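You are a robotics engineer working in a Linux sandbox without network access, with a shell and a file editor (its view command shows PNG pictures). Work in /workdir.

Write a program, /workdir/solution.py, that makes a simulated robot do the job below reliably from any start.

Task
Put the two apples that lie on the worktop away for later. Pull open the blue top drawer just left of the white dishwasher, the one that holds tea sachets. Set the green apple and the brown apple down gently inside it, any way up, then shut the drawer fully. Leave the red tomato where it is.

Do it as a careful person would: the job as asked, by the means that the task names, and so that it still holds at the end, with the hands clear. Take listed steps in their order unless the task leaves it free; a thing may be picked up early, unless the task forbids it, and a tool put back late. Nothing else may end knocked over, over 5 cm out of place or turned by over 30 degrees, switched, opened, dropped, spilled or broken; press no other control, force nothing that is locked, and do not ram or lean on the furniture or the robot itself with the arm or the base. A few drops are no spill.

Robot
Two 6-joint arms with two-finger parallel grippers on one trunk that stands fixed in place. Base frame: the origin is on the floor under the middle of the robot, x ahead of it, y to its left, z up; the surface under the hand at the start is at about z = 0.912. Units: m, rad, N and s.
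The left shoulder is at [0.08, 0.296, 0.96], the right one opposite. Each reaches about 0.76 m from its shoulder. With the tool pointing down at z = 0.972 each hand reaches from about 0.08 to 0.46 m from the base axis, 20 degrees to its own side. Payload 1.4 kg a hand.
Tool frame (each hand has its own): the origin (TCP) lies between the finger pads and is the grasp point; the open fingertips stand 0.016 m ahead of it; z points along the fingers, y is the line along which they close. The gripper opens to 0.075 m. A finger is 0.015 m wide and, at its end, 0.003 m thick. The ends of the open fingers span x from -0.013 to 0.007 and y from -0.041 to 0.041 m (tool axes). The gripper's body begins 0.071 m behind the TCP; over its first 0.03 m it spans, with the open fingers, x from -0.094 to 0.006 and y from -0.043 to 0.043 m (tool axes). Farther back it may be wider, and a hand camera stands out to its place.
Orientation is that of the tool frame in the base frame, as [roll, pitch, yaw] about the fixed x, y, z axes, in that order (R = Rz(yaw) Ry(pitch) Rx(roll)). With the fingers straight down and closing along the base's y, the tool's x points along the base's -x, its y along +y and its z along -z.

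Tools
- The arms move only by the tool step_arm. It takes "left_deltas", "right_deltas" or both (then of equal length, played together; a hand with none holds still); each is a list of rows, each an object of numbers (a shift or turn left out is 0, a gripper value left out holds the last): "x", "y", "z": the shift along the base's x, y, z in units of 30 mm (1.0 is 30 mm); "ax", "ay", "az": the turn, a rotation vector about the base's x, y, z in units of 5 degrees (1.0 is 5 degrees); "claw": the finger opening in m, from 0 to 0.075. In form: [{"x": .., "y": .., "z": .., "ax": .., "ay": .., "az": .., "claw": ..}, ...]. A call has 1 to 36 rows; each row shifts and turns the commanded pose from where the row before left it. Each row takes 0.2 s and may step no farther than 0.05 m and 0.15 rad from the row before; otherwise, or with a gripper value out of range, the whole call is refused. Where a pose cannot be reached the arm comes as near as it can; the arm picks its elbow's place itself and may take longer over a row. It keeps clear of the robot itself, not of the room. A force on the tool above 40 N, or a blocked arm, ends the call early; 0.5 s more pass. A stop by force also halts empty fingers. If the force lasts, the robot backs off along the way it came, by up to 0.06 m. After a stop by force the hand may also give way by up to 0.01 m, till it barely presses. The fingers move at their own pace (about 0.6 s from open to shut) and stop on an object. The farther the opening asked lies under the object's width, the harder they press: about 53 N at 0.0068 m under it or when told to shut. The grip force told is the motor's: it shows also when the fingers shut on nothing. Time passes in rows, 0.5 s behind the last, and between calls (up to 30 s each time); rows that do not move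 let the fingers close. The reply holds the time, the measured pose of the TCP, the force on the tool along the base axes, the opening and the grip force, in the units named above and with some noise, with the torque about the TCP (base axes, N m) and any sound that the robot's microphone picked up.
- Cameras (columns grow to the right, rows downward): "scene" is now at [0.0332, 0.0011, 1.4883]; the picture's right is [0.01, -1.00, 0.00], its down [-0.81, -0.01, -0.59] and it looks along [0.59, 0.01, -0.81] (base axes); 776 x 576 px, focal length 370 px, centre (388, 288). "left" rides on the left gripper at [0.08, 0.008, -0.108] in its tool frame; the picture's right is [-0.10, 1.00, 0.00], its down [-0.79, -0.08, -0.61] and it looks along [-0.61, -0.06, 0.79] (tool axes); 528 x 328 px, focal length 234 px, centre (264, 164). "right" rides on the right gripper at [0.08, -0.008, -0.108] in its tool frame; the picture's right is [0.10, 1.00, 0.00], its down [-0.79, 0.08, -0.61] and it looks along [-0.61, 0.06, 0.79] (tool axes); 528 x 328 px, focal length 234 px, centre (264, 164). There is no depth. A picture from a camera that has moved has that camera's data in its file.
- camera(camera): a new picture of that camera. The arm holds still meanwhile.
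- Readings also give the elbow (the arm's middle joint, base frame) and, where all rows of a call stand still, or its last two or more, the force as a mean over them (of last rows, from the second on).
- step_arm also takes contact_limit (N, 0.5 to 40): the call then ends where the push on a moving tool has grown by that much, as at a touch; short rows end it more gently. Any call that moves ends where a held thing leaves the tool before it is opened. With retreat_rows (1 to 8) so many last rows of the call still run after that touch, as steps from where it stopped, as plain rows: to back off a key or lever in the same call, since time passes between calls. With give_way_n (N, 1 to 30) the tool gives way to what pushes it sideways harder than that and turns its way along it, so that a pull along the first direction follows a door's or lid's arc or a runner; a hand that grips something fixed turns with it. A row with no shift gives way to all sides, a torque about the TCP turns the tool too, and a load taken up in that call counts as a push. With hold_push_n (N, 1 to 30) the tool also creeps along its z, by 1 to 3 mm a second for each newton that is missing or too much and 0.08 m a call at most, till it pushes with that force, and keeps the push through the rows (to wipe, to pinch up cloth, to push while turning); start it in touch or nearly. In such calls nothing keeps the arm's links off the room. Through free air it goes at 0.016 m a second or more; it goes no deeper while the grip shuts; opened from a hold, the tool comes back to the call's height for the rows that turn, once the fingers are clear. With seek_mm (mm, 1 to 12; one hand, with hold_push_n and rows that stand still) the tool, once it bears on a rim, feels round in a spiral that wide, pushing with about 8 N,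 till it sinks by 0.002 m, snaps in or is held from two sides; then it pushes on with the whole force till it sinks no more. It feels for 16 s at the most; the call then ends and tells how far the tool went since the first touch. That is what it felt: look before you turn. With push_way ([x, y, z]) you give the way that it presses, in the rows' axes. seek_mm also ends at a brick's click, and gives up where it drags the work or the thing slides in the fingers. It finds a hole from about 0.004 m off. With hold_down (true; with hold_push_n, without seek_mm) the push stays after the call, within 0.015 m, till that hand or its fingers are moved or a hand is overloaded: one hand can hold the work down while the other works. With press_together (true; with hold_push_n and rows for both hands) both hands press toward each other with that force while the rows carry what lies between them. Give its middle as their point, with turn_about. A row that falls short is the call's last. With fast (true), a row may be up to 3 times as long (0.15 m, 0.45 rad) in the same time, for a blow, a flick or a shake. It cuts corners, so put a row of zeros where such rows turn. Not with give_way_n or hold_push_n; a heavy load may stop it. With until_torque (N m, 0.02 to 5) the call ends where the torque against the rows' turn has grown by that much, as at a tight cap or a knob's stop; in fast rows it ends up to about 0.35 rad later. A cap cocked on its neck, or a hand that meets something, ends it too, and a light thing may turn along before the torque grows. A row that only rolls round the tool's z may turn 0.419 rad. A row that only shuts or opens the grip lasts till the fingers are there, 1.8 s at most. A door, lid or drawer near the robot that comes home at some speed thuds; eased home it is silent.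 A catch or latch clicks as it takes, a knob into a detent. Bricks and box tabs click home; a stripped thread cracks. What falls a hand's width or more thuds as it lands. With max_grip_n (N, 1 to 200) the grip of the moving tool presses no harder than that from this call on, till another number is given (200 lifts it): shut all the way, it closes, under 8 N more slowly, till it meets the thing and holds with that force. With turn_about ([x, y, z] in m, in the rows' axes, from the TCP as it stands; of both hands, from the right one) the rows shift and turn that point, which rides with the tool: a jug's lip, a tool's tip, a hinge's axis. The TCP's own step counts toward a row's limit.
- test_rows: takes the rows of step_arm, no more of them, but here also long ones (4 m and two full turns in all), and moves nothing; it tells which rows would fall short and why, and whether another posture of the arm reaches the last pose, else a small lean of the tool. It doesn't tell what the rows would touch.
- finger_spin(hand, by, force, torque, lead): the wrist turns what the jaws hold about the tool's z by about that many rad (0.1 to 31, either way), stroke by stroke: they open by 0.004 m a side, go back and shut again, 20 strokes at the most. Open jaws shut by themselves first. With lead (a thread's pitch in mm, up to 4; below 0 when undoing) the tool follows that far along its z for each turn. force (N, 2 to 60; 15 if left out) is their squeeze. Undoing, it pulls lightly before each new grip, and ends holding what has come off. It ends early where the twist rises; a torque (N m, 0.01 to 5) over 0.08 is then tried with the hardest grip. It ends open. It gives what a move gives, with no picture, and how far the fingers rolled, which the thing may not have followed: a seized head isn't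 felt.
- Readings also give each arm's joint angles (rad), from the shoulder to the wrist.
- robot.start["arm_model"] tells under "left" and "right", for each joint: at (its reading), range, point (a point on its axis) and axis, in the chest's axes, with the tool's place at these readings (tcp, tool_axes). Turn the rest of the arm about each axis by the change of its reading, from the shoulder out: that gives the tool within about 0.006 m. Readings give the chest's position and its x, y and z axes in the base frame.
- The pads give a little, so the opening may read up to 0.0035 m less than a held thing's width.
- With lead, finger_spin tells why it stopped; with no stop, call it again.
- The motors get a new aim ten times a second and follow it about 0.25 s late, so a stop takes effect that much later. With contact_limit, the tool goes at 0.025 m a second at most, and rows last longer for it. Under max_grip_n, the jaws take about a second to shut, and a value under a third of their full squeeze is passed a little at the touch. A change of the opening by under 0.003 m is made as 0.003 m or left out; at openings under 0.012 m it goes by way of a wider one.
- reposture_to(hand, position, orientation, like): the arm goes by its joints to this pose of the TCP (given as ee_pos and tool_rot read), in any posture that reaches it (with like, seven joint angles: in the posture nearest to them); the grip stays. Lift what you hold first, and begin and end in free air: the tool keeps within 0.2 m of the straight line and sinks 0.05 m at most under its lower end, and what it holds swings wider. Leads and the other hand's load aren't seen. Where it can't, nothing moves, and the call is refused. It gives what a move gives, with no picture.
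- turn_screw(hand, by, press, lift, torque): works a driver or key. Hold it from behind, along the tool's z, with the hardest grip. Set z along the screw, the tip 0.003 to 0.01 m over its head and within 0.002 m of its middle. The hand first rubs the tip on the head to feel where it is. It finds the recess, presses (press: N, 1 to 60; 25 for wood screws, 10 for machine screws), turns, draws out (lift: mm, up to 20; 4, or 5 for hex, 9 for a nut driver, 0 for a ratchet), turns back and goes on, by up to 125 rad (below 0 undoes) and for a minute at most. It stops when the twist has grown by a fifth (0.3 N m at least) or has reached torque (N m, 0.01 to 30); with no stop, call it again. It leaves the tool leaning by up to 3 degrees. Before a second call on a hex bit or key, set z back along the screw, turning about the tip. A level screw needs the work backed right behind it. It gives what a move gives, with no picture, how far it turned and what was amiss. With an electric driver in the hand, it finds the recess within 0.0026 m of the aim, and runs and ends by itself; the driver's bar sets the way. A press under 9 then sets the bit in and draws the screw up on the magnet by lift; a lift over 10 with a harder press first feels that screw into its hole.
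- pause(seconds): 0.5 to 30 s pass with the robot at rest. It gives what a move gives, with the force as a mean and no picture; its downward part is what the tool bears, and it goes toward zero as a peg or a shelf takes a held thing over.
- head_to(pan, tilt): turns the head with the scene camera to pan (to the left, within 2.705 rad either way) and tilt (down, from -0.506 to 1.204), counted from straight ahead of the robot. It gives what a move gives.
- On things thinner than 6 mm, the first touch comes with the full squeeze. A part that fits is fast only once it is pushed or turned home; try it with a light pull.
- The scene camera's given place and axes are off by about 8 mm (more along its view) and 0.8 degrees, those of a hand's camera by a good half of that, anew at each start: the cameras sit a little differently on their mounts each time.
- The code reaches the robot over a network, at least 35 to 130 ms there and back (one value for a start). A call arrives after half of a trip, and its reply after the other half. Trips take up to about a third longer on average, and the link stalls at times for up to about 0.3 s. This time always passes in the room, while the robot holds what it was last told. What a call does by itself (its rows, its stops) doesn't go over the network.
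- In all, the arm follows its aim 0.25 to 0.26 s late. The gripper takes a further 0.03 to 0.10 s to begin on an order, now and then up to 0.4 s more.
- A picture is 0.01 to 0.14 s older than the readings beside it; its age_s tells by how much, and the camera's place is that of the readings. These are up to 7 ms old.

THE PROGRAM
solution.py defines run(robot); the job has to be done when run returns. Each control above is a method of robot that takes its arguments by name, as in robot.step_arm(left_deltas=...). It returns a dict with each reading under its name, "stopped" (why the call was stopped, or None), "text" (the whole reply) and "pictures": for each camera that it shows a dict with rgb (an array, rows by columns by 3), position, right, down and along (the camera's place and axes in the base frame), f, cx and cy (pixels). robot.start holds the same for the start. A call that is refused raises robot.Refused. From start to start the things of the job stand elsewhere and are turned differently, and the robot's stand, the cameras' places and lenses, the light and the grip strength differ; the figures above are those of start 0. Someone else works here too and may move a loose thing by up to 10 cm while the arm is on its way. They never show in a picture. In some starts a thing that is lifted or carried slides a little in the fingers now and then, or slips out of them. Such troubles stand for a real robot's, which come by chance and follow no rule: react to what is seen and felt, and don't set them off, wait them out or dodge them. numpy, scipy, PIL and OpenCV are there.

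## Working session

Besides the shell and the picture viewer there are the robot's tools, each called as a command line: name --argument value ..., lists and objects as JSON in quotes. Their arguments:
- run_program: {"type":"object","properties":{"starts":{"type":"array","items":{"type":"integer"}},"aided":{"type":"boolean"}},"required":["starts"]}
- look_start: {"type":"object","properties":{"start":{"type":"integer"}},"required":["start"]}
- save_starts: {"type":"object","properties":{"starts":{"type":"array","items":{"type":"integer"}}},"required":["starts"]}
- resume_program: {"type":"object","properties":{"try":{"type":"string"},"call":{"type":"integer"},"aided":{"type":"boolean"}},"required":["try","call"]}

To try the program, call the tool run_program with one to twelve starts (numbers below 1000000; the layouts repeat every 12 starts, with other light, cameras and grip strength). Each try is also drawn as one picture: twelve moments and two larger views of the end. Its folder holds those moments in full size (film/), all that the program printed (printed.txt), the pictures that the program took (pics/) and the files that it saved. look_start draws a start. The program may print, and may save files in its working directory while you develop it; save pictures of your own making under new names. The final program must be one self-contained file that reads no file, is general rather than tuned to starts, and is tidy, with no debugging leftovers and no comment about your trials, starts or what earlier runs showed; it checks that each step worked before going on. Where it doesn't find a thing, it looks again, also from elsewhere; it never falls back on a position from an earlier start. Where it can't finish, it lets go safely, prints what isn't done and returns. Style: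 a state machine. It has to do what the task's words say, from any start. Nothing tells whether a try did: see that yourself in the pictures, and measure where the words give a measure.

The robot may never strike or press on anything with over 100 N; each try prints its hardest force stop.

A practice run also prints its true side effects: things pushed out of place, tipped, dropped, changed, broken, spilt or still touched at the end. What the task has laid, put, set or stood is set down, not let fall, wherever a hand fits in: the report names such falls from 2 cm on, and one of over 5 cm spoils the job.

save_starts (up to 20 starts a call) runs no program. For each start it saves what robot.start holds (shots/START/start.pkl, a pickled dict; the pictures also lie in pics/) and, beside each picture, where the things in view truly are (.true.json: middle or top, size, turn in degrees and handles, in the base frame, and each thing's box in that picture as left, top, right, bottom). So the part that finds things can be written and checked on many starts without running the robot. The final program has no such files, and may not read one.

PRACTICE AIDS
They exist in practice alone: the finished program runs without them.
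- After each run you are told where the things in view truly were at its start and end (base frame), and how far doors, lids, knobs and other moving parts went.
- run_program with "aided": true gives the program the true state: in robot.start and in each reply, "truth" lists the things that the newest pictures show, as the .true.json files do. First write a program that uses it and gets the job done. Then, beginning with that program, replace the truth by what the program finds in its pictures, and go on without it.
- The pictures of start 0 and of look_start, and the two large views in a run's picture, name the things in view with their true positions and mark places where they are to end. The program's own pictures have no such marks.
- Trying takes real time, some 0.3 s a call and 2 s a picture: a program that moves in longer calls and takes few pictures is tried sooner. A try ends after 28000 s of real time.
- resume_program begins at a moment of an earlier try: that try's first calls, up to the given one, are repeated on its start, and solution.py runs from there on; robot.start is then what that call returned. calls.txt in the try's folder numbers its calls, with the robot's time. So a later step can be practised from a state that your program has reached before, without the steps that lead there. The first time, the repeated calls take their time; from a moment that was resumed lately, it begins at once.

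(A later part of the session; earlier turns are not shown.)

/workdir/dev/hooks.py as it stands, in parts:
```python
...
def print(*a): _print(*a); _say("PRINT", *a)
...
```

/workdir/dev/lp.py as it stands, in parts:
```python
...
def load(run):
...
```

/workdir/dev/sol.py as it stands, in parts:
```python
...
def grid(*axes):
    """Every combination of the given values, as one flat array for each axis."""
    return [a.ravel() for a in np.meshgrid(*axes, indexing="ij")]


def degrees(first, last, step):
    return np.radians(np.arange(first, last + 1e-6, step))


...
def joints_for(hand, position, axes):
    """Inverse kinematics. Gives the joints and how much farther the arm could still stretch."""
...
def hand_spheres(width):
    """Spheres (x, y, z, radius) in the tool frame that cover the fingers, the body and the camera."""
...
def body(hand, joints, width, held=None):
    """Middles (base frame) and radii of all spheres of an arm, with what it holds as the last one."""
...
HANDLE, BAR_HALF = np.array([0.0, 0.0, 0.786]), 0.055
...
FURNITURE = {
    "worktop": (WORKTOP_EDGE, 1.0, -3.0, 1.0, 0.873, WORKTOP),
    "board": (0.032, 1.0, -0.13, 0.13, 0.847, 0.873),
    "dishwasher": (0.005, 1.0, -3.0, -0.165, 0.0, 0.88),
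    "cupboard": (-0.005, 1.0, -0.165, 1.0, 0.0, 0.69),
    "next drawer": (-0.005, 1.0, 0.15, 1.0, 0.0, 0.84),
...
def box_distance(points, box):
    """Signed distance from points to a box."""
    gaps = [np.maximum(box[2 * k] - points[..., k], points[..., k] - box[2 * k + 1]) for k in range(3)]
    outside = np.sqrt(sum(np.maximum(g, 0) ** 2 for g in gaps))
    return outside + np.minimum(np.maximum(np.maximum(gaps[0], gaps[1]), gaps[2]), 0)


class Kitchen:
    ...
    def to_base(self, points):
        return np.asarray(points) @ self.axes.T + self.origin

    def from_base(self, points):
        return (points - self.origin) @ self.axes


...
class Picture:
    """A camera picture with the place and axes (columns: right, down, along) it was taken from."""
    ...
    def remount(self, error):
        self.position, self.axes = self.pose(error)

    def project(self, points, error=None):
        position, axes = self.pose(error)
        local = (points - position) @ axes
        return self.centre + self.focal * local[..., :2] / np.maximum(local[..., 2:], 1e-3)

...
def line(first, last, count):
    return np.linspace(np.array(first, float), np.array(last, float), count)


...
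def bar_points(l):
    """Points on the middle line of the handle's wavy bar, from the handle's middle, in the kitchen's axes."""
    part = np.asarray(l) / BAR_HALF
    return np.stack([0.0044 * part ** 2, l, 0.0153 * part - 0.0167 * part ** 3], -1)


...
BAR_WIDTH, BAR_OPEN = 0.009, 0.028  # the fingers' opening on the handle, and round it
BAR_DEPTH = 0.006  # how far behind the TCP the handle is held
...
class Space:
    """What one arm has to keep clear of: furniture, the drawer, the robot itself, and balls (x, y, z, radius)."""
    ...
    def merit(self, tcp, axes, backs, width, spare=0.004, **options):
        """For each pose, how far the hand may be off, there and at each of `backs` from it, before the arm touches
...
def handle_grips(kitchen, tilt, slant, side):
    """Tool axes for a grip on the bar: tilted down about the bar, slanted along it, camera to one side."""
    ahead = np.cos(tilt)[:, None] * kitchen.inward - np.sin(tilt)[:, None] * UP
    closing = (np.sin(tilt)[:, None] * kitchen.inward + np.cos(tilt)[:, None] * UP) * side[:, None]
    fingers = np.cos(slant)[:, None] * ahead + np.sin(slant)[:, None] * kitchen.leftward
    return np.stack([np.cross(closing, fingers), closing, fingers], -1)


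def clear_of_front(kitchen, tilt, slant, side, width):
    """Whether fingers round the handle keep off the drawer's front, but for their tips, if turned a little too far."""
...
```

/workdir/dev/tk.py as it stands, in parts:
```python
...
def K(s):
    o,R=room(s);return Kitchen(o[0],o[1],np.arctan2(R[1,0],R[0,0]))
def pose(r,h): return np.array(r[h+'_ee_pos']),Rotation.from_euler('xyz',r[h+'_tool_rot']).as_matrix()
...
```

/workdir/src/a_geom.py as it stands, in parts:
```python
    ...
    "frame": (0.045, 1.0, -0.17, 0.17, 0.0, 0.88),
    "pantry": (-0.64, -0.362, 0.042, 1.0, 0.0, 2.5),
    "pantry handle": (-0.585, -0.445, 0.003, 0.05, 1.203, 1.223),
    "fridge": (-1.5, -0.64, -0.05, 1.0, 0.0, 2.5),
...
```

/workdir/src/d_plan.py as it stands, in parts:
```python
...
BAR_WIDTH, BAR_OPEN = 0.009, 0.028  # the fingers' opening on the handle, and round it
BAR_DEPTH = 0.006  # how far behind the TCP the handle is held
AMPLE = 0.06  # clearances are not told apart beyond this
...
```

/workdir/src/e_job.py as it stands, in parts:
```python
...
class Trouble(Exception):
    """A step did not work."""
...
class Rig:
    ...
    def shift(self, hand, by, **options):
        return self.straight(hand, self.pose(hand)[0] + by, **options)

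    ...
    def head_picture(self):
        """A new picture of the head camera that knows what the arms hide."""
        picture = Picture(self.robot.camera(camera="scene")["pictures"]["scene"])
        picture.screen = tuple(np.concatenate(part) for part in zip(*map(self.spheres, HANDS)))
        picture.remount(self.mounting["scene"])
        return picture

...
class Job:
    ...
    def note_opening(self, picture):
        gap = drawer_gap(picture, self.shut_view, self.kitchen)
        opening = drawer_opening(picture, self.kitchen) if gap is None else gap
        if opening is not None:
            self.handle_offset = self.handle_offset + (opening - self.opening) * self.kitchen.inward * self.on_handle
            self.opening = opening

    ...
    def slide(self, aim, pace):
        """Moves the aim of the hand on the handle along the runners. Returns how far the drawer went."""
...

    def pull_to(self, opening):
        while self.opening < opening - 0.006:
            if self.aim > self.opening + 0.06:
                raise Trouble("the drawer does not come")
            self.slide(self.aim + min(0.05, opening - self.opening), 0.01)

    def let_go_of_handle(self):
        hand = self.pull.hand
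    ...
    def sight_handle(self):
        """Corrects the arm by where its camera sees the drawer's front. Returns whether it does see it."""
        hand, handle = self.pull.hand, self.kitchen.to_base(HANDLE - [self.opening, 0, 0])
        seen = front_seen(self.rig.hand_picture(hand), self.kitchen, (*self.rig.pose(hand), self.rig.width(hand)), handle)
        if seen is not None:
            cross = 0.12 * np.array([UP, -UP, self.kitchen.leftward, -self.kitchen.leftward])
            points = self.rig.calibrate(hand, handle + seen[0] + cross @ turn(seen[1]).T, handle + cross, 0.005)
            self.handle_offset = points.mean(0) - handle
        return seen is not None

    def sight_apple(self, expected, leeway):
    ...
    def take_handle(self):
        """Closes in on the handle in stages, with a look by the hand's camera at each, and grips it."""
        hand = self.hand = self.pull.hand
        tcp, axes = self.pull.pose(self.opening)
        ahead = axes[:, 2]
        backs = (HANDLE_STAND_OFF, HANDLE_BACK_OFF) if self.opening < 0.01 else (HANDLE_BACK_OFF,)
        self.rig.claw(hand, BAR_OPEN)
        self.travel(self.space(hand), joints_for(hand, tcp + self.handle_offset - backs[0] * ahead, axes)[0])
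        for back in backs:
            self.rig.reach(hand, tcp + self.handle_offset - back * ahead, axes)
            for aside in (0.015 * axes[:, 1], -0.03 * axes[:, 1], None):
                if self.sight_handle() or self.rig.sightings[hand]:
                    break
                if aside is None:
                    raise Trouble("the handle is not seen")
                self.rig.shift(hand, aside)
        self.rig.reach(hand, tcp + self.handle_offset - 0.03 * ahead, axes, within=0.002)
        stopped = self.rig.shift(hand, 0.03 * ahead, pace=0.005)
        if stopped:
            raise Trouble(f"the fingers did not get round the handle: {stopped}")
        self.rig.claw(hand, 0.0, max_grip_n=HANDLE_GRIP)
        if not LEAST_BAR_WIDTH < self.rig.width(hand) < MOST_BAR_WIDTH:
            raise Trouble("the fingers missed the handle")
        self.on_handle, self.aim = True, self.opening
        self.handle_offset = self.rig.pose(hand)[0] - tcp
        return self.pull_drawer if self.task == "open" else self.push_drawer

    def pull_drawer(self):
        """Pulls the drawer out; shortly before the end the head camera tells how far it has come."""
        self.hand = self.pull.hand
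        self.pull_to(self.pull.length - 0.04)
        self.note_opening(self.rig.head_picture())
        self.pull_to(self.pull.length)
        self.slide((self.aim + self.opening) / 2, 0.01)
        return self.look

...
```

```bash
cd /workdir; cat dev/build.sh dev/mk.sh; cat dev/hooks.py; cat dev/sm.py; cat dev/t8.py; ls; ls runs 2>/dev/null | tail
```

```text
#!/bin/bash
cd /workdir; cat src/[a-e]_*.py > dev/sol.py
#!/bin/bash
cd /workdir; dev/build.sh; cat dev/sol.py dev/hooks.py > solution.py; python3 -m py_compile solution.py


# ======================= development logging (not part of the final program) =======================
import pickle as _pickle, time as _time, sys as _sys, traceback as _tb
np.set_printoptions(precision=4, suppress=True, linewidth=200)
_LOG = open("log.txt", "w"); _PICS = []; _JOB = [None]
_print = print
def _say(*a): _print(" ".join(map(str, a)).replace("np.float64", "").replace("np.float32", "").replace("array", ""), file=_LOG, flush=True)
def print(*a): _print(*a); _say("PRINT", *a)
class _Spy:
    def __init__(s, r): s.r = r; s.start = r.start; s.Refused = r.Refused; s.n = 0; s.last = r.start
    def __getattr__(s, name):
        f = getattr(s.r, name)
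        def call(**kw):
            out = f(**kw); s.n += 1; j = _JOB[0]; k = j.kitchen
            fr = _sys._getframe(1); names = []
            while fr and len(names) < 3:
                if fr.f_locals.get("self") is j: names.append(fr.f_code.co_name)
                fr = fr.f_back
            tag = f"{s.n} {'<'.join(names[:-1] if names[-1:]==['run'] else names)}"
            if name == "camera":
                tr = {t["name"]: t for t in out.get("truth", [])}
                _PICS.append(dict(n=s.n, tag=tag, camera=kw["camera"], shot=out["pictures"][kw["camera"]], truth=tr, readings={a: b for a, b in s.last.items() if a not in ("pictures", "truth")},
                                  kitchen=k and (k.origin, k.heading), mounting=dict(j.rig.mounting), opening=j.opening, fruit=dict(j.fruit), offset=np.array(j.handle_offset), errors=dict(j.rig.joint_errors)))
                _say(tag, "camera", kw["camera"], k and [(n[:6], k.from_base(np.array(t["centre"])).round(3).tolist()) for n, t in tr.items() if "apple" in n or n == "toaster drawer"])
            else:
                for h in HANDS:
                    rows = kw.get(h + "_deltas")
                    if rows:
                        d = np.array([[r.get(a, 0) for a in "xyz"] for r in rows]).sum(0) * 0.03
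                        p = np.array(out[h + "_ee_pos"]); dp = p - s.last[h + "_ee_pos"]
                        p = links(h, joints_for(h, p, Rotation.from_euler("xyz", out[h + "_tool_rot"]).as_matrix())[0] + j.rig.joint_errors[h])[0]
                        _say(tag, f"t{out['t']:.0f}", h[0], len(rows), "at", k.from_base(p), "cmd", (d @ k.axes * 1000).round(1), "got", (dp @ k.axes * 1000).round(1), "F", (np.array(out[h + "_contact_force"]) @ k.axes).round(0),
                             "w", out[h + "_width"], out[h + "_grip_force"], {a: b for a, b in kw.items() if "deltas" not in a} or "", out["stopped"] or "", out.get("sound") or "")
                if name != "test_rows": s.last = out
            return out
        return call
def _watch(name, show):
    f = globals()[name]
    def g(*a, **kw):
        t = _time.process_time(); out = f(*a, **kw); _say("   ", name, show(out, *a), f"{_time.process_time() - t:.1f}s"); return out
    globals()[name] = g
_kb = lambda v: None if v is None else _JOB[0].kitchen.from_base(v)
_watch("find_kitchen", lambda o, *a: (o[0].origin, np.degrees(o[0].heading), o[2]))
_watch("hand_mounting", lambda o, *a: (o[0][:3] * 1000, o[1]))
_watch("fruit_on_worktop", lambda o, *a: {n: _kb(v) for n, v in o.items()})
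_watch("apple_near", lambda o, *a: (_kb(o), None if o is None else (o - _JOB[0].rig.pose(_JOB[0].hand)[0]) @ _JOB[0].rig.pose(_JOB[0].hand)[1], getattr(apple_near, "score", "")))
_watch("front_seen", lambda o, *a: (None if o is None else ((o[0] @ a[2][1] * 1000).round(1), np.degrees(o[1] @ a[2][1]).round(1)), front_seen.score))
_cal = Rig.calibrate
def _calibrate(rig, hand, seen, known, spread):
    out = _cal(rig, hand, seen, known, spread); m = lambda v: (np.reshape(v - known, (-1, 3)).mean(0) @ _JOB[0].kitchen.axes * 1000).round()
    _say("    calibrate", hand, m(seen), "->", m(out), np.degrees(rig.joint_errors[hand]).round(1), spread); return out
Rig.calibrate = _calibrate
_watch("drawer_gap", lambda o, *a: (o, getattr(drawer_gap, "score", "")))
_watch("apples_in_drawer", lambda o, *a: ({n: _kb(v) for n, v in o.items()}, getattr(apples_in_drawer, "score", "")))
_watch("drawer_opening", lambda o, *a: (o, _JOB[0].opening))
_watch("drawer_spot", lambda o, *a: (a[0].hand, _kb(o[0]), round(o[1], 3)))
_watch("relay_spot", lambda o, *a: (a[0].hand, _kb(o[0]), round(o[1], 3)))
_watch("route", lambda o, *a: None if o is None else (o[-1].round(2), round(float(a[0].clearance(o, *a[3:]).min()), 3)))
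def run(robot):
    job = _JOB[0] = Job(_Spy(robot))
    try:
        job.run()
    except Exception:
        _say(_tb.format_exc()); print(_tb.format_exc()[-600:])
    finally:
        _pickle.dump(_PICS, open("pics.pkl", "wb"))
import sys,glob,re
for d in sorted(glob.glob(f'/workdir/runs/{sys.argv[1]}*'),key=lambda d:(d[:17],int(d.split('start')[-1]))):
    L=open(d+'/log.txt').read().split('\n');print('==',d.split('/')[-1],len(L))
    last=None;prev=''
    for i,l in enumerate(L):
        if l.startswith('PRINT') or 'Traceback' in l: print('  ',i+1,l[6:150])
        m=re.match(r'\d+ (\S+) t\d+ (.) \d+ at \[(.*?)\] cmd .*F \[(.*?)\] w (\S+)',l)
        if m:
            F=[float(x) for x in m[4].split()]
            if sum(x*x for x in F)>24**2 and 'push_drawer' not in l: print('   big F',i+1,l[:140])
            if m[1].startswith('lower_and') and float(m[5])>0.07: print('   released',m[2],m[3],'w',prev)
            if 'max_grip_n\': 200' in l: print('   bar',m[3],m[5])
            prev=m[5]
        if 'look camera' in l:
            t=re.findall(r"\('(\w+)', (\[.*?\])\)",l);t=' '.join(a[0]+b for a,b in t)
            if t!=last: print('     ',t)
            last=t
from tk import *
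for s in (1,0,6,2,5):
    k=K(s);p=Pull(Space('left',k,None,[]));sp=Space('left',k,None,[])
    print(s,'pull',p.length,np.degrees(p.tilts[::3]).round(),np.degrees(p.slants[::3]).round(),p.side,p.hold)
    print('  clear',np.array([sp.clearance(joints_for('left',*p.pose(o))[0],0.01) for o in p.openings[::2]]).round(3))
    for o in (0,p.length):
        m,r=body('left',joints_for('left',*p.pose(o))[0],0.01)
        c={n:box_distance(k.from_base(m),b)-r for n,b in FURNITURE.items()};c['plate']=box_distance(m,TRUNK[0])-r
        print('    ',o,[(n,round(float(c[n].min()),3),int(c[n].argmin())) for n in sorted(c,key=lambda n:c[n].min())[:2]],joints_for('left',*p.pose(o))[0].round(2))
__pycache__
dev
pics
runs
shots
solution.py
src
start0
012_start7
012_start8
012_start9
013_start1
014_start1
015_start1
016_start1
016_start10
016_start6
016_start7
```

```bash
cd /workdir; ls runs/016_start7 runs/016_start7/film runs/016_start7/pics; tail -22 runs/016_start7/log.txt | cut -c1-220; echo; tail -14 runs/016_start1/log.txt | cut -c1-220; cat dev/touch.py; cat dev/tk.py
```

```text
runs/016_start7:
calls.txt
film
film.png
log.txt
pics
pics.pkl
printed.txt
solution.py

runs/016_start7/film:
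00_0s.png
01_2s.png
02_5s.png
03_13s.png
04_18s.png
05_18s.png
06_29s.png
07_34s.png
08_39s.png
09_44s.png
10_54s.png
11_57s.png

runs/016_start7/pics:
000_left.json
000_left.png
000_right.json
000_right.png
000_scene.json
000_scene.png
002_scene.json
002_scene.png
004_scene.json
004_scene.png
006_scene.json
006_scene.png
012_scene.json
012_scene.png
017_left.json
017_left.png
021_left.json
021_left.png
046_scene.json
046_scene.png
32 slide<pull_to<pull_drawer t46 l 5 at [-0.0406 -0.0067  0.7805] cmd [-50.5   0.1  -0.5] got [-44.3   0.1   0.7] F [11.  6.  0.] w 0.0069 51.8   
33 slide<pull_to<pull_drawer t48 l 5 at [-0.0894 -0.0059  0.7804] cmd [-50.4   0.2  -0.5] got [-49.2   0.9  -0.6] F [9. 4. 0.] w 0.0069 52.3   
34 slide<pull_to<pull_drawer t50 l 5 at [-0.1391 -0.0063  0.78  ] cmd [-50.3   0.2  -0.5] got [-50.   -0.1  -0.9] F [ 7.  3. -1.] w 0.0069 52.4   
35 slide<pull_to<pull_drawer t51 l 5 at [-0.1906 -0.006   0.7802] cmd [-50.2   0.3  -0.4] got [-51.7   0.6  -0.3] F [ 5.  2. -0.] w 0.0069 51.5   
36 slide<pull_to<pull_drawer t53 l 5 at [-0.2396 -0.0052  0.7793] cmd [-50.3   0.7  -0.1] got [-49.1   1.1  -1.1] F [5. 3. 0.] w 0.0069 52.3   
37 slide<pull_to<pull_drawer t54 l 2 at [-0.2566 -0.0053  0.7795] cmd [-17.5   0.1  -0.1] got [-17.1   0.    0.1] F [5. 4. 0.] w 0.0069 51.5   
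38 pull_drawer camera scene [('toaste', [-0.046, -0.001, 0.771]), ('greeni', [0.144, -0.247, 0.94]), ('russet', [0.201, -0.552, 0.94])]
    drawer_gap (None, (0.23176803)) 0.1s
    drawer_opening ((0.2589999999999998), (0.2593668463230557)) 0.0s
39 slide<pull_to<pull_drawer t56 l 5 at [-0.2823 -0.0059  0.7777] cmd [-41.1   0.4  -0.2] got [-25.7  -0.4  -1.9] F [24.  5. -4.] w 0.0069 51.9   
40 slide<pull_to<pull_drawer t57 l 2 at [-0.2797 -0.0051  0.7787] cmd [-15.4   0.2  -0.1] got [2.6 0.8 1.1] F [ 3. -0.  2.] w 0.0069 52.4  stopped in row 2 (left hand): the force on the tool passed its limit at 49 N (the
PRINT ~~~~~~~~~~~^^
  File "solution.py", line 1344, in pull_drawer
    self.pull_to(self.pull.length)
    ~~~~~~~~~~~~^^^^^^^^^^^^^^^^^^
  File "solution.py", line 1198, in pull_to
    self.slide(self.aim + min(0.05, opening - self.opening), 0.01)
    ~~~~~~~~~~^^^^^^^^^^^^^^^^^^^^^^^^^^^^^^^^^^^^^^^^^^^^^^^^^^^^
  File "solution.py", line 1191, in slide
    raise Trouble(stopped or "the handle slipped from the fingers")
<run_path>.Trouble: stopped in row 2 (left hand): the force on the tool passed its limit at 49 N (the readings are from after the stop); the commanded pose is now the measured one


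    drawer_opening ((0.2599999999999998), (0.2595920677053579)) 0.0s
42 slide<pull_to<pull_drawer t58 l 4 at [-0.281  -0.0007  0.7766] cmd [-40.2   0.5  -0.6] got [-24.   2.  -2.] F [26.  4. -1.] w 0.0062 52.5   
43 slide<pull_to<pull_drawer t59 l 2 at [-0.2785  0.      0.7781] cmd [-16.1   0.2  -0.2] got [2.4 0.6 1.6] F [ 4. -1.  7.] w 0.0062 53.4  stopped in row 2 (left hand): the force on the tool passed its limit at 48 N (the
PRINT ~~~~~~~~~~~^^
  File "solution.py", line 1344, in pull_drawer
    self.pull_to(self.pull.length)
    ~~~~~~~~~~~~^^^^^^^^^^^^^^^^^^
  File "solution.py", line 1198, in pull_to
    self.slide(self.aim + min(0.05, opening - self.opening), 0.01)
    ~~~~~~~~~~^^^^^^^^^^^^^^^^^^^^^^^^^^^^^^^^^^^^^^^^^^^^^^^^^^^^
  File "solution.py", line 1191, in slide
    raise Trouble(stopped or "the handle slipped from the fingers")
<run_path>.Trouble: stopped in row 2 (left hand): the force on the tool passed its limit at 48 N (the readings are from after the stop); the commanded pose is now the measured one


def run(robot):
    job = _JOB[0] = Job(_Spy(robot))
    try:
        job.survey(); job.look(); job.task = "open"
        rig = job.rig; shift = rig.shift
        def touch(hand, by, **kw):
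            if abs(norm(by) - 0.03) > 1e-6 or "pace" not in kw: return shift(hand, by, **kw)
            a = unit(by); shift(hand, 0.012 * a, pace=0.005); tcp, axes = job.pull.pose(0); out = []
            for i in range(16):
                st = shift(hand, 0.003 * a); e = (rig.pose(hand)[0] - tcp - job.handle_offset) @ axes * 1000
                out.append(f"{e[2]:.1f}/{-rig.force(hand) @ a:.0f}")
                if st or -rig.force(hand) @ a > 20: break
            print("touch", job.pull.side, np.degrees([job.pull.tilts[0], job.pull.slants[0]]).round(), *out, e.round())
            shift(hand, -0.01 * a)
        rig.shift = touch
        job.take_handle(); print("width", rig.width("left")); job.pull_drawer()
        print("opening by arm", round(job.opening, 4)); job.look(); print("seen", round(job.opening, 4))
    except Exception:
        print(_tb.format_exc()[-600:])
    finally:
        _pickle.dump(_PICS, open("pics.pkl", "wb"))
from sol import *
from util import room,truth,pickle,mont,loadpic
import time,glob,sys
np.set_printoptions(precision=4,suppress=True,linewidth=170)
def K(s):
    o,R=room(s);return Kitchen(o[0],o[1],np.arctan2(R[1,0],R[0,0]))
def pose(r,h): return np.array(r[h+'_ee_pos']),Rotation.from_euler('xyz',r[h+'_tool_rot']).as_matrix()
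def mk(r,shot):
    p=Picture(shot);b=[body(h,joints_for(h,*pose(r,h))[0],OPEN) for h in HANDS]
    p.screen=(np.vstack([x[0] for x in b]),np.concatenate([x[1] for x in b]));return p
def sets():
    for s in (24,25,26,29,30,34):
        st,L=pickle.load(open(f'../runs/007_start{s}/log.pkl','rb'))
        yield s,[mk(st,st['pictures']['scene'])]+[mk(r,c['pictures']['scene']) for r,c in L]
    for s in range(20):
        st=pickle.load(open(f'../shots/{s}/start.pkl','rb'));yield s,[mk(st,st['pictures']['scene'])]
def draw(p,k,err):
    im=cv2.resize((255*(p.rgb/255)**0.7).astype('u1'),None,fx=1,fy=1)
    for pts,a,r in edge_points(k):
        for u,s in zip(p.project(pts,err),p.shows(pts)):
            if s: cv2.circle(im,tuple(np.round(u).astype(int)),1,(255,0,255),-1)
    return im
if __name__=='__main__':
  for s,P in sets():
    t=time.time();r=rough_kitchen(P);t1=time.time();k,err,sh=find_kitchen(P);T=K(s)
    print(s,'rough',T.from_base(r.origin)[:2],round(np.degrees(r.heading-T.heading),1),'fine',T.from_base(k.origin)[:2],round(np.degrees(k.heading-T.heading),2),'err',(err[:3]*1000).round(),np.degrees(err[3:]).round(2),round(sh,2),round(t1-t,1),round(time.time()-t1,1))
    if s==29: mont([draw(p,k,err) for p in P[1:]],'m1.png',3,620)
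```

```bash
cd /workdir; tail -12 runs/016_start6/log.txt | cut -c1-200; cat runs/016_start6/printed.txt; grep -h "look camera" runs/01[0-2]*/log.txt | grep -o "('toaste', \[[-0-9.]*" | sort | uniq -c | sort -k3 | head -30; python3 - <<'E'
from PIL import Image
im=Image.open('/workdir/runs/016_start7/film/11_57s.png');print(im.size)
E
```

```text
34 slide<pull_to<pull_drawer t49 l 1 at [-0.2493 -0.0101  0.7811] cmd [-7.3  0.  -0. ] got [-7.6  0.3 -0.6] F [4. 4. 0.] w 0.0114 56.0   
35 pull_drawer camera scene [('toaste', [-0.034, 0.0, 0.771]), ('greeni', [0.08, -0.495, 0.94]), ('russet', [0.183, -0.603, 0.94])]
    drawer_gap (None, (0.46365115)) 0.1s
    drawer_opening ((0.24499999999999977), (0.25022328548156375)) 0.0s
36 slide<pull_to<pull_drawer t51 l 5 at [-0.296  -0.01    0.7801] cmd [-45.    0.2  -0.3] got [-46.7   0.3  -1.4] F [ 4.  6. -1.] w 0.0114 55.8   
37 slide<pull_drawer t52 l 1 at [-0.2944 -0.0095  0.7805] cmd [ 5.3 -0.   0. ] got [1.6 0.6 0.4] F [-2.  4.  0.] w 0.0114 56.0   
PRINT opening by arm 0.2901
38 look camera scene [('toaste', [-0.08, 0.001, 0.771]), ('greeni', [0.08, -0.495, 0.94]), ('russet', [0.183, -0.603, 0.94])]
    drawer_gap (None, (0.32523552)) 0.1s
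    drawer_opening ((0.29199999999999976), (0.2900873471882391)) 0.0s
    fruit_on_worktop {'green apple': ([ 0.0808, -0.4961,  0.9439]), 'brown apple': ([ 0.1854, -0.6022,  0.9439]), 'tomato': ([ 0.296, -0.62 ,  0.933])} 0.4s
PRINT seen 0.292
touch 1.0 [30. 30.] -15.2/8 -12.2/10 -10.5/13 -8.4/15 -6.7/20 -5.5/24 [ 3. -4. -5.]
width 0.0112
opening by arm 0.2901
seen 0.292
      4 ('toaste', [-0.081
      3 ('toaste', [-0.086
      3 ('toaste', [-0.089
      6 ('toaste', [0.211
      6 ('toaste', [0.212
     12 ('toaste', [0.213
(640, 400)
```

View /workdir/runs/016_start7/film/11_57s.png

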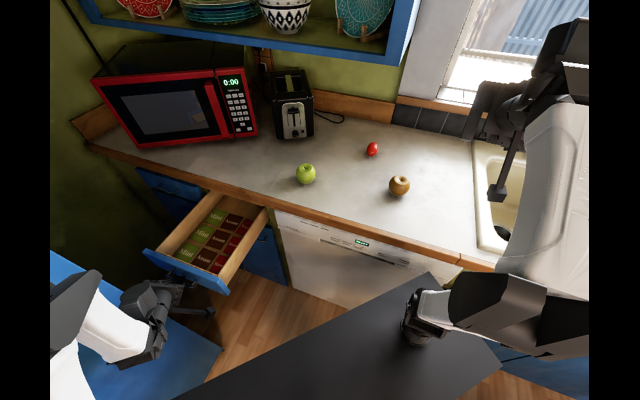

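```bash
cd /workdir/dev; ./build.sh; cat > t11.py <<'E'
from tk import *
import sys
for s in (7,1):
    P=pickle.load(open(f'../runs/016_start{s}/pics.pkl','rb'));e=P[-1];k=K(s);r=e['readings']
    j=joints_for('left',*pose(r,'left'))[0]+e['errors']['left']
    print(np.round(j,2), r['left_joint angles'])
    m,rad=body('left',j,0.007);m2=m-(0.281-0.259)*k.inward
    c=box_distance(k.from_base(m2),FURNITURE['pantry'])-rad
    for i in c.argsort()[:4]: print(i,c[i].round(3),k.from_base(m2[i]),rad[i], hand_spheres(0.007)[i-13] if i>=13 else '')
    p=Picture(e['shot']);p.remount(e['mounting']['scene'])
    im=cv2.resize((255*(p.rgb/255)**0.6).astype('u1'),None,fx=4,fy=4,interpolation=cv2.INTER_CUBIC);raw=im.copy()
    for c_,r_ in zip(m,rad):
        u=p.project(c_);cv2.circle(im,tuple(np.round(u*4+1.5).astype(int)),int(4*p.focal*r_/((c_-p.position)@p.axes[:,2]))+1,(255,255,0),1)
    for a,b in (((-0.362,0.042,0.3),(-0.362,0.042,1.2)),((-0.362,0.042,0.8),(-0.64,0.042,0.8))):
        for u in p.project(k.to_base(line(a,b,60))): cv2.circle(im,tuple(np.round(u*4+1.5).astype(int)),1,(255,0,255),-1)
    u=(p.project(m[45])*4).astype(int);x0=max(u[0]-330,0);y0=max(u[1]-330,0)
    cv2.imwrite(f'm{s}.png',np.hstack([raw[y0:y0+660,x0:x0+660],im[y0:y0+660,x0:x0+660]])[...,::-1])
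E
python3 t11.py
```

```text
[-0.17  0.69  2.57 -1.2   0.17 -1.07] [0.171, 0.667, 0.0, 2.592, -1.239, 1.719, 1.012]
48 0.015 [-0.3785  0.0247  0.8311] 0.002 [-0.09    0.0315 -0.066   0.002 ]
59 0.023 [-0.3851  0.0033  0.8361] 0.016 [-0.079  0.03  -0.086  0.016]
58 0.026 [-0.365   0.0003  0.8582] 0.016 [-0.079  0.    -0.086  0.016]
40 0.028 [-0.3571  0.0121  0.814 ] 0.002 [-0.063   0.0285 -0.053   0.002 ]
[-0.33  0.61  2.64 -1.11  0.31 -1.11] [0.339, 0.557, 0.0, 2.674, -1.155, 1.892, 1.196]
48 0.012 [-0.3732  0.0282  0.8378] 0.002 [-0.09    0.0315 -0.066   0.002 ]
59 0.019 [-0.3798  0.007   0.8434] 0.016 [-0.079  0.03  -0.086  0.016]
58 0.023 [-0.3581  0.0035  0.8638] 0.016 [-0.079  0.    -0.086  0.016]
40 0.026 [-0.3535  0.0152  0.8191] 0.002 [-0.063   0.0285 -0.053   0.002 ]
```

View /workdir/dev/m7.png

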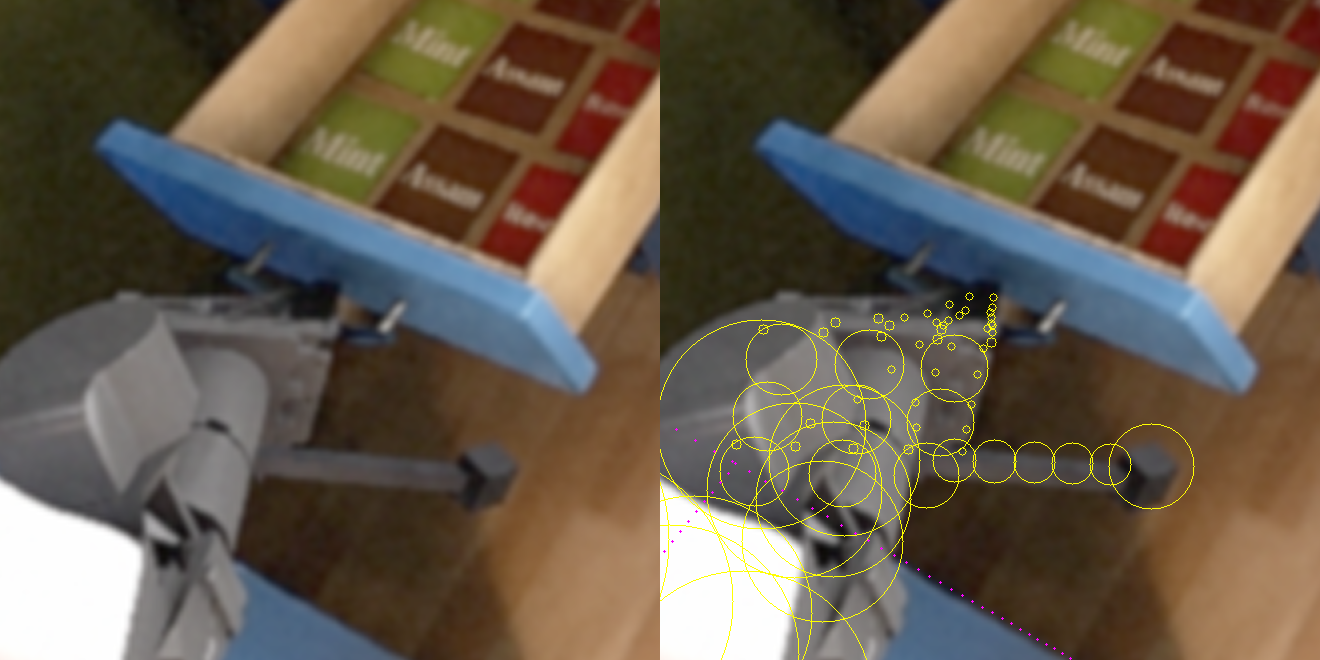

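View /workdir/dev/m1.png

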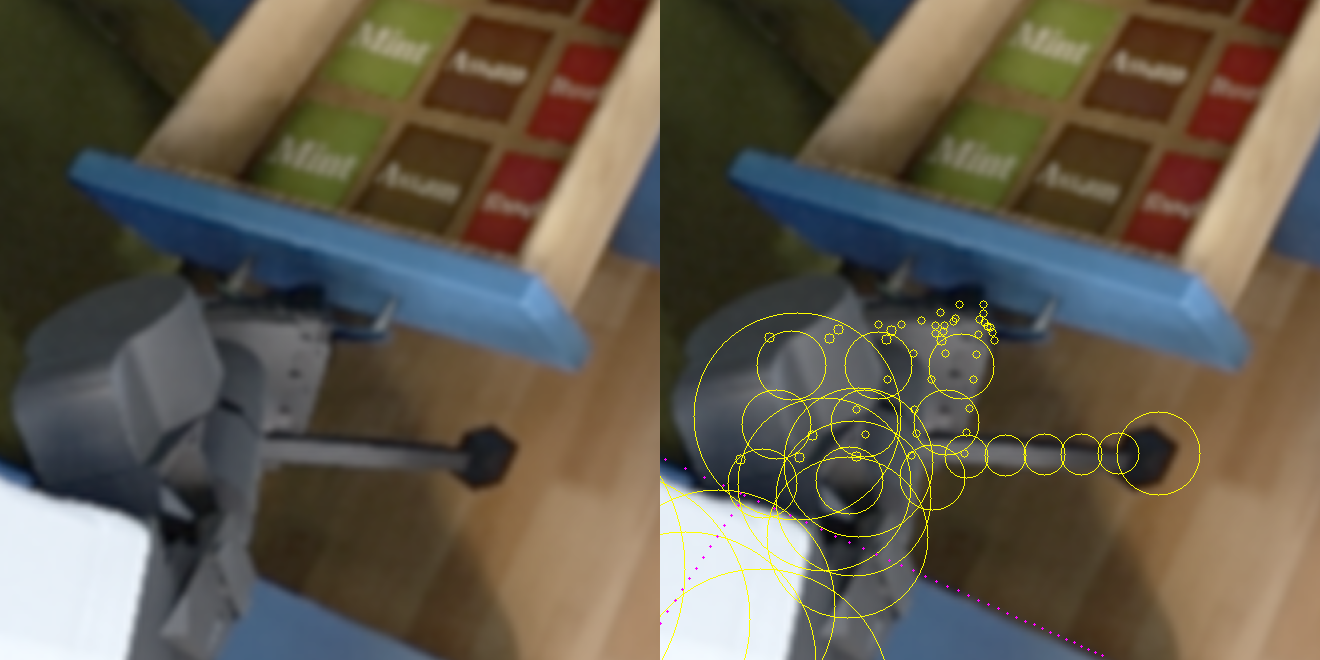

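```bash
cd /workdir; python3 - <<'E'
import re
def sub(f,a,b):
    s=open(f).read(); assert s.count(a)==1,(f,a,s.count(a)); open(f,'w').write(s.replace(a,b))
sub('src/a_geom.py','"pantry": (-0.64, -0.362, 0.042, 1.0, 0.0, 2.5),','"pantry": (-0.64, -0.362, 0.042, 1.0, 0.0, 2.5),\n    "margin at the pantry\'s corner": (-0.45, -0.35, 0.022, 1.0, 0.0, 0.9),')
sub('src/d_plan.py','BAR_DEPTH = 0.006','BAR_DEPTH = 0.003')
sub('src/e_job.py','''    def pull_to(self, opening):
        while self.opening < opening - 0.006:
            if self.aim > self.opening + 0.06:
                raise Trouble("the drawer does not come")
            self.slide(self.aim + min(0.05, opening - self.opening), 0.01)

''','')
sub('src/e_job.py','''        """Pulls the drawer out; shortly before the end the head camera tells how far it has come."""
        self.hand = self.pull.hand
        self.pull_to(self.pull.length - 0.04)
        self.note_opening(self.rig.head_picture())
        self.pull_to(self.pull.length)
''','''        """Pulls the drawer out. The last part goes in short steps, after a look, and ends at any resistance."""
        self.hand = self.pull.hand
        while self.opening < self.pull.length - 0.056:
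            if self.aim > self.opening + 0.06:
                raise Trouble("the drawer does not come")
            self.slide(self.aim + min(0.05, self.pull.length - 0.05 - self.opening), 0.01)
        self.note_opening(self.rig.head_picture())
        lag = self.aim - self.opening
        while self.opening < self.pull.length - 0.005:
            self.slide(self.aim + 0.01, 0.01)
            if self.aim - self.opening > lag + 0.009:
                self.pull.length = self.opening
''')
sub('src/e_job.py','''            for aside in (0.015 * axes[:, 1], -0.03 * axes[:, 1], None):
                if self.sight_handle() or self.rig.sightings[hand]:
                    break
                if aside is None:
                    raise Trouble("the handle is not seen")
                self.rig.shift(hand, aside)
''','''            self.sight_handle()
            for aside in (0.015, -0.03):
                if not self.rig.sightings[hand]:
                    self.rig.shift(hand, aside * axes[:, 1])
                    self.sight_handle()
            if not self.rig.sightings[hand]:
                raise Trouble("the handle is not seen")
''')
sub('src/e_job.py','''Corrects the arm by where its camera sees the drawer's front. Returns whether it does see it."""''','''Corrects the arm by where its camera sees the drawer's front, if it does."""''')
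sub('src/e_job.py','''            self.handle_offset = points.mean(0) - handle
        return seen is not None
''','''            self.handle_offset = points.mean(0) - handle
''')
E
dev/mk.sh; cd dev; python3 t8.py
```

```text
1 pull 0.24 [60. 60. 60. 60. 60. 60. 60. 60. 60.] [0. 0. 0. 0. 0. 0. 0. 0. 0.] 1.0 [ 0.0002 -0.012   0.7828]
  clear [0.015 0.035 0.052 0.06  0.06  0.06  0.06  0.057 0.051 0.047 0.043 0.04  0.034]
     0 [('worktop', 0.015, 59), ('frame', 0.029, 16)] [-0.53  1.19  0.89  0.55 -0.12  1.79]
     0.24 [("margin at the pantry's corner", 0.034, 74), ('pantry handle', 0.037, 4)] [-0.34  0.46  2.3  -0.11 -0.22  1.96]
0 pull 0.24 [55. 55. 55. 55. 55. 55. 55. 55. 60.] [15. 15. 15. 15. 15. 15. 15. 15. 15.] 1.0 [ 0.0002 -0.012   0.7828]
  clear [0.017 0.035 0.053 0.06  0.06  0.06  0.06  0.06  0.06  0.06  0.055 0.044 0.024]
     0 [('worktop', 0.017, 11), ('board', 0.025, 59)] [-0.52  1.19  1.    0.29  0.1   1.79]
     0.24 [("margin at the pantry's corner", 0.024, 74), ('pantry', 0.036, 74)] [-0.33  0.54  2.29 -0.27  0.02  1.96]
6 pull 0.22 [45. 45. 45. 45. 45. 45. 45. 45.] [35. 35. 35. 35. 35. 35. 35. 35.] -1.0 [ 0.0002 -0.012   0.7828]
  clear [0.017 0.036 0.055 0.06  0.06  0.06  0.06  0.06  0.06  0.055 0.036 0.017]
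     0 [('dishwasher', 0.017, 74), ('frame', 0.027, 15)] [-0.48  1.33  0.81  0.11  0.38 -1.34]
     0.22 [("margin at the pantry's corner", 0.017, 59), ('pantry', 0.039, 59)] [-0.3   0.7   2.19 -0.68  0.24 -1.22]
2 pull 0.21 [35. 35. 35. 35. 35. 35. 35. 35.] [35. 35. 35. 35. 35. 35. 35. 35.] -1.0 [ 0.0002 -0.012   0.7828]
  clear [0.021 0.04  0.059 0.06  0.06  0.06  0.06  0.06  0.06  0.047 0.028]
     0 [('dishwasher', 0.021, 74), ('frame', 0.026, 15)] [-0.39  1.37  0.87 -0.15  0.27 -1.34]
     0.21 [("margin at the pantry's corner", 0.019, 59), ('pantry', 0.04, 59)] [-0.18  0.83  2.11 -0.88  0.09 -1.23]
5 pull 0.23 [55. 55. 55. 55. 65. 75. 75. 75.] [-10. -10. -10. -10. -10. -10. -10. -10.] -1.0 [0.0002 0.012  0.7892]
  clear [0.016 0.035 0.05  0.06  0.06  0.042 0.045 0.049 0.034 0.023 0.02  0.02 ]
     0 [('worktop', 0.016, 57), ('frame', 0.028, 13)] [ 0.86  0.64  2.    0.22 -0.57 -0.74]
     0.23 [('pantry', 0.018, 5), ('plate', 0.02, 74)] [ 1.36  0.42  2.24  0.6  -0.29 -0.17]
```

```bash
cd /workdir/dev; cat t9.py; cat > t12.py <<'E'
from tk import *
import sol
del sol.FURNITURE["margin at the pantry's corner"]
for s in (1,0,6,2):
    k=K(s);sp=Space('left',k,None,[])
    options = np.array(grid(degrees(15, 80, 5), degrees(-45, 55, 5), [1, -1], [-0.03,-0.012, 0.012]))
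    tilt, slant, side, shift = options[:, clear_of_front(k, *options[:3], BAR_WIDTH)]
    axes, holds = handle_grips(k, tilt, slant, side), HANDLE + bar_points(shift)
    for o in (0.24,0.26,0.28,0.3):
        tcp = k.to_base(holds) - o * k.inward + BAR_DEPTH * axes[..., 2]
        m=sp.merit(tcp,axes,[0],BAR_WIDTH)
        m0=sp.merit(tcp+o*k.inward,axes,[0],BAR_WIDTH)
        for sd in (1,-1):
          for sh in (-0.03,-0.012):
            mm=np.where((side==sd)&(shift==sh),m,-1)
            print(s,o,sd,sh,[(int(round(np.degrees(tilt[i]))),int(round(np.degrees(slant[i]))),round(float(m[i]),3),round(float(m0[i]),3)) for i in (-mm).argsort()[:4]])
E
python3 t12.py
```

```text
from tk import *
for s,sides in ((1,(-1,)),(0,(-1,)),(6,(-1,)),(2,(-1,))):
  k=K(s);sp=Space('left',k,None,[])
  for side in sides:
    sl=np.arange(5,50,5) if s!=5 else np.arange(-30,40,5)
    print('stand',s,'side',side,'(pull cm / start merit mm)');print('   ',''.join(f'{x:7d}' for x in sl))
    for t in range(20,55,5):
        ax=handle_grips(k,np.radians(t+0*sl),np.radians(sl),side+0*sl)
        fr=front_clearance(k,handle_grips(k,np.radians(t+0*sl)+0.05,np.radians(sl)+0.09*side,side+0*sl))>0
        op=np.arange(0,0.305,0.01)
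        M=np.array([sp.merit(k.to_base(HANDLE+[-o,-0.012,-0.004])+BAR_DEPTH*ax[:,:,2],ax,[0],0.01) for o in op])
        F=np.array([sp.merit(k.to_base(HANDLE+[-o,-0.012,-0.004])+BAR_DEPTH*ax[:,:,2],ax,[0,-0.04*ax[:,:,2]],BAR_OPEN) for o in op])
        ok=np.cumprod(M>0.012,0)*(F>0.008)
        print(t,' ',''.join(f"{int((ok[:,i]*np.arange(31)).max()):3d}/{M[0,i]*1000:2.0f}{' ' if fr[i] else 'x'}" if ok[:,i].any() else '    .  ' for i in range(len(sl))))
1 0.24 1 -0.03 [(70, 15, 0.04, -inf), (65, 15, 0.04, -0.006), (60, 25, 0.04, -0.013), (65, 20, 0.04, -0.014)]
1 0.24 1 -0.012 [(65, 20, 0.04, -0.01), (65, 15, 0.039, -0.003), (70, 15, 0.039, -inf), (75, 10, 0.038, -inf)]
1 0.24 -1 -0.03 [(80, 40, 0.04, -inf), (80, 35, 0.04, -inf), (80, 30, 0.04, -inf), (75, 35, 0.04, -inf)]
1 0.24 -1 -0.012 [(80, 40, 0.04, -inf), (80, 35, 0.04, -inf), (80, 30, 0.04, -inf), (75, 50, 0.04, -inf)]
1 0.26 1 -0.03 [(70, 15, 0.04, -inf), (75, 10, 0.039, -inf), (70, 10, 0.039, -inf), (80, 5, 0.038, -inf)]
1 0.26 1 -0.012 [(75, 10, 0.037, -inf), (80, 5, 0.036, -inf), (75, 5, 0.036, -inf), (70, 5, 0.036, -inf)]
1 0.26 -1 -0.03 [(80, 40, 0.04, -inf), (80, 35, 0.04, -inf), (80, 30, 0.04, -inf), (75, 35, 0.04, -inf)]
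1 0.26 -1 -0.012 [(80, 40, 0.04, -inf), (80, 35, 0.04, -inf), (80, 30, 0.04, -inf), (75, 35, 0.04, -inf)]
1 0.28 1 -0.03 [(80, 5, 0.037, -inf), (80, 0, 0.036, -inf), (80, -5, 0.035, -inf), (55, 30, 0.031, -0.01)]
1 0.28 1 -0.012 [(80, 5, 0.036, -inf), (80, 0, 0.035, -inf), (75, 5, 0.026, -inf), (75, 10, 0.026, -inf)]
1 0.28 -1 -0.03 [(80, 40, 0.04, -inf), (80, 35, 0.04, -inf), (80, 30, 0.04, -inf), (75, 35, 0.04, -inf)]
1 0.28 -1 -0.012 [(75, 50, 0.04, -inf), (70, 55, 0.04, -inf), (70, 50, 0.04, -inf), (65, 50, 0.04, -0.007)]
1 0.3 1 -0.03 [(55, 30, 0.031, -0.01), (50, 30, 0.026, 0.001), (60, 25, 0.019, -0.013), (50, 25, 0.019, 0.009)]
1 0.3 1 -0.012 [(80, 5, 0.016, -inf), (45, 30, 0.013, 0.015), (50, 30, 0.013, 0.004), (55, 30, 0.013, -0.008)]
1 0.3 -1 -0.03 [(80, 40, 0.04, -inf), (75, 50, 0.04, -inf), (75, 45, 0.04, -inf), (75, 40, 0.04, -inf)]
1 0.3 -1 -0.012 [(75, 50, 0.04, -inf), (70, 55, 0.04, -inf), (70, 50, 0.04, -inf), (65, 50, 0.04, -0.007)]
0 0.24 1 -0.03 [(35, 35, 0.04, 0.007), (50, 30, 0.04, 0.004), (55, 30, 0.039, -0.008), (60, 25, 0.038, -0.011)]
0 0.24 1 -0.012 [(65, 20, 0.036, -0.008), (65, 15, 0.035, -0.002), (70, 15, 0.035, -inf), (60, 25, 0.034, -0.008)]
0 0.24 -1 -0.03 [(80, 40, 0.04, -inf), (80, 35, 0.04, -inf), (80, 30, 0.04, -inf), (75, 50, 0.04, -inf)]
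0 0.24 -1 -0.012 [(80, 40, 0.04, -inf), (80, 35, 0.04, -inf), (80, 30, 0.04, -inf), (80, 25, 0.04, -inf)]
0 0.26 1 -0.03 [(35, 35, 0.036, 0.007), (70, 15, 0.036, -inf), (55, 30, 0.035, -0.008), (75, 10, 0.035, -inf)]
0 0.26 1 -0.012 [(35, 35, 0.024, 0.024), (65, 20, 0.021, -0.008), (30, 35, 0.02, 0.025), (55, 30, 0.017, -0.005)]
0 0.26 -1 -0.03 [(80, 40, 0.04, -inf), (80, 35, 0.04, -inf), (80, 30, 0.04, -inf), (75, 50, 0.04, -inf)]
0 0.26 -1 -0.012 [(80, 40, 0.04, -inf), (80, 35, 0.04, -inf), (80, 30, 0.04, -inf), (80, 25, 0.04, -inf)]
0 0.28 1 -0.03 [(40, 30, 0.031, 0.011), (45, 30, 0.031, 0.01), (50, 30, 0.03, 0.004), (55, 30, 0.03, -0.008)]
0 0.28 1 -0.012 [(35, 35, 0.022, 0.024), (40, 30, 0.012, 0.025), (45, 30, 0.011, 0.017), (50, 30, 0.011, 0.006)]
0 0.28 -1 -0.03 [(80, 40, 0.04, -inf), (80, 35, 0.04, -inf), (80, 30, 0.04, -inf), (75, 35, 0.04, -inf)]
0 0.28 -1 -0.012 [(75, 50, 0.04, -inf), (70, 55, 0.04, -inf), (70, 50, 0.04, -inf), (65, 55, 0.04, -0.009)]
0 0.3 1 -0.03 [(45, 30, 0.03, 0.01), (50, 30, 0.029, 0.004), (55, 30, 0.029, -0.008), (40, 30, 0.019, 0.011)]
0 0.3 1 -0.012 [(40, 30, 0.011, 0.025), (45, 30, 0.011, 0.017), (50, 30, 0.01, 0.006), (55, 30, 0.009, -0.005)]
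0 0.3 -1 -0.03 [(80, 40, 0.04, -inf), (75, 50, 0.04, -inf), (75, 45, 0.04, -inf), (75, 40, 0.04, -inf)]
0 0.3 -1 -0.012 [(75, 50, 0.04, -inf), (70, 55, 0.04, -inf), (70, 50, 0.04, -inf), (65, 55, 0.04, -0.009)]
6 0.24 1 -0.03 [(55, 30, 0.04, -inf), (30, 35, 0.04, 0.008), (35, 35, 0.04, 0.007), (50, 30, 0.04, -inf)]
6 0.24 1 -0.012 [(65, 20, 0.037, -inf), (65, 15, 0.037, -inf), (70, 15, 0.037, -inf), (65, 10, 0.036, -inf)]
6 0.24 -1 -0.03 [(80, 40, 0.04, -inf), (80, 35, 0.04, -inf), (80, 30, 0.04, -inf), (75, 50, 0.04, -inf)]
6 0.24 -1 -0.012 [(80, 40, 0.04, -inf), (80, 35, 0.04, -inf), (80, 30, 0.04, -inf), (80, 25, 0.04, -inf)]
6 0.26 1 -0.03 [(30, 35, 0.04, 0.008), (35, 35, 0.04, 0.007), (70, 15, 0.037, -inf), (75, 10, 0.036, -inf)]
6 0.26 1 -0.012 [(75, 10, 0.035, -inf), (70, 10, 0.034, -inf), (70, 15, 0.033, -inf), (35, 35, 0.025, 0.01)]
6 0.26 -1 -0.03 [(80, 40, 0.04, -inf), (80, 35, 0.04, -inf), (80, 30, 0.04, -inf), (75, 50, 0.04, -inf)]
6 0.26 -1 -0.012 [(80, 40, 0.04, -inf), (80, 35, 0.04, -inf), (80, 30, 0.04, -inf), (80, 25, 0.04, -inf)]
6 0.28 1 -0.03 [(35, 35, 0.04, 0.007), (30, 35, 0.038, 0.008), (80, 5, 0.035, -inf), (45, 30, 0.031, 0.002)]
6 0.28 1 -0.012 [(35, 35, 0.025, 0.01), (30, 35, 0.024, 0.016), (40, 30, 0.013, 0.01), (35, 30, 0.013, 0.018)]
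6 0.28 -1 -0.03 [(80, 40, 0.04, -inf), (80, 35, 0.04, -inf), (80, 30, 0.04, -inf), (75, 35, 0.04, -inf)]
6 0.28 -1 -0.012 [(75, 50, 0.04, -inf), (70, 55, 0.04, -inf), (65, 50, 0.04, -inf), (60, 50, 0.04, -inf)]
6 0.3 1 -0.03 [(35, 35, 0.04, 0.007), (30, 35, 0.035, 0.008), (40, 30, 0.031, 0.011), (35, 30, 0.031, 0.012)]
6 0.3 1 -0.012 [(35, 35, 0.025, 0.01), (30, 35, 0.021, 0.016), (35, 30, 0.013, 0.018), (40, 30, 0.013, 0.01)]
6 0.3 -1 -0.03 [(80, 40, 0.04, -inf), (75, 50, 0.04, -inf), (75, 40, 0.04, -inf), (75, 45, 0.04, -inf)]
6 0.3 -1 -0.012 [(75, 50, 0.04, -inf), (70, 55, 0.04, -inf), (70, 50, 0.04, -inf), (65, 55, 0.04, -inf)]
2 0.24 1 -0.03 [(30, 35, 0.04, 0.008), (35, 35, 0.04, 0.004), (25, 35, 0.04, 0.009), (50, 30, 0.038, -inf)]
2 0.24 1 -0.012 [(60, 25, 0.032, -inf), (60, 20, 0.03, -inf), (55, 30, 0.03, -inf), (35, 35, 0.026, 0.0)]
2 0.24 -1 -0.03 [(80, 40, 0.04, -inf), (80, 35, 0.04, -inf), (80, 30, 0.04, -inf), (75, 50, 0.04, -inf)]
2 0.24 -1 -0.012 [(80, 40, 0.04, -inf), (80, 35, 0.04, -inf), (80, 30, 0.04, -inf), (80, 25, 0.04, -inf)]
2 0.26 1 -0.03 [(35, 35, 0.04, 0.004), (30, 35, 0.04, 0.008), (25, 35, 0.037, 0.009), (55, 30, 0.033, -inf)]
2 0.26 1 -0.012 [(30, 35, 0.025, 0.006), (35, 35, 0.025, 0.0), (25, 35, 0.024, 0.01), (55, 30, 0.016, -inf)]
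2 0.26 -1 -0.03 [(80, 40, 0.04, -inf), (80, 35, 0.04, -inf), (80, 30, 0.04, -inf), (75, 50, 0.04, -inf)]
2 0.26 -1 -0.012 [(80, 40, 0.04, -inf), (80, 35, 0.04, -inf), (80, 30, 0.04, -inf), (80, 25, 0.04, -inf)]
2 0.28 1 -0.03 [(35, 35, 0.04, 0.004), (30, 35, 0.039, 0.008), (25, 35, 0.035, 0.009), (30, 30, 0.031, 0.014)]
2 0.28 1 -0.012 [(30, 35, 0.025, 0.006), (35, 35, 0.024, 0.0), (25, 35, 0.021, 0.01), (30, 30, 0.013, 0.014)]
2 0.28 -1 -0.03 [(80, 40, 0.04, -inf), (80, 35, 0.04, -inf), (80, 30, 0.04, -inf), (75, 40, 0.04, -inf)]
2 0.28 -1 -0.012 [(75, 50, 0.04, -inf), (70, 55, 0.04, -inf), (65, 50, 0.04, -inf), (60, 55, 0.04, -inf)]
2 0.3 1 -0.03 [(35, 35, 0.039, 0.004), (30, 35, 0.037, 0.008), (35, 30, 0.03, 0.011), (40, 30, 0.029, 0.003)]
2 0.3 1 -0.012 [(35, 35, 0.024, 0.0), (30, 35, 0.023, 0.006), (30, 30, 0.012, 0.014), (35, 30, 0.011, 0.008)]
2 0.3 -1 -0.03 [(80, 40, 0.04, -inf), (75, 50, 0.04, -inf), (75, 45, 0.04, -inf), (75, 40, 0.04, -inf)]
2 0.3 -1 -0.012 [(75, 50, 0.04, -inf), (70, 55, 0.04, -inf), (65, 50, 0.04, -inf), (60, 55, 0.04, -inf)]
```

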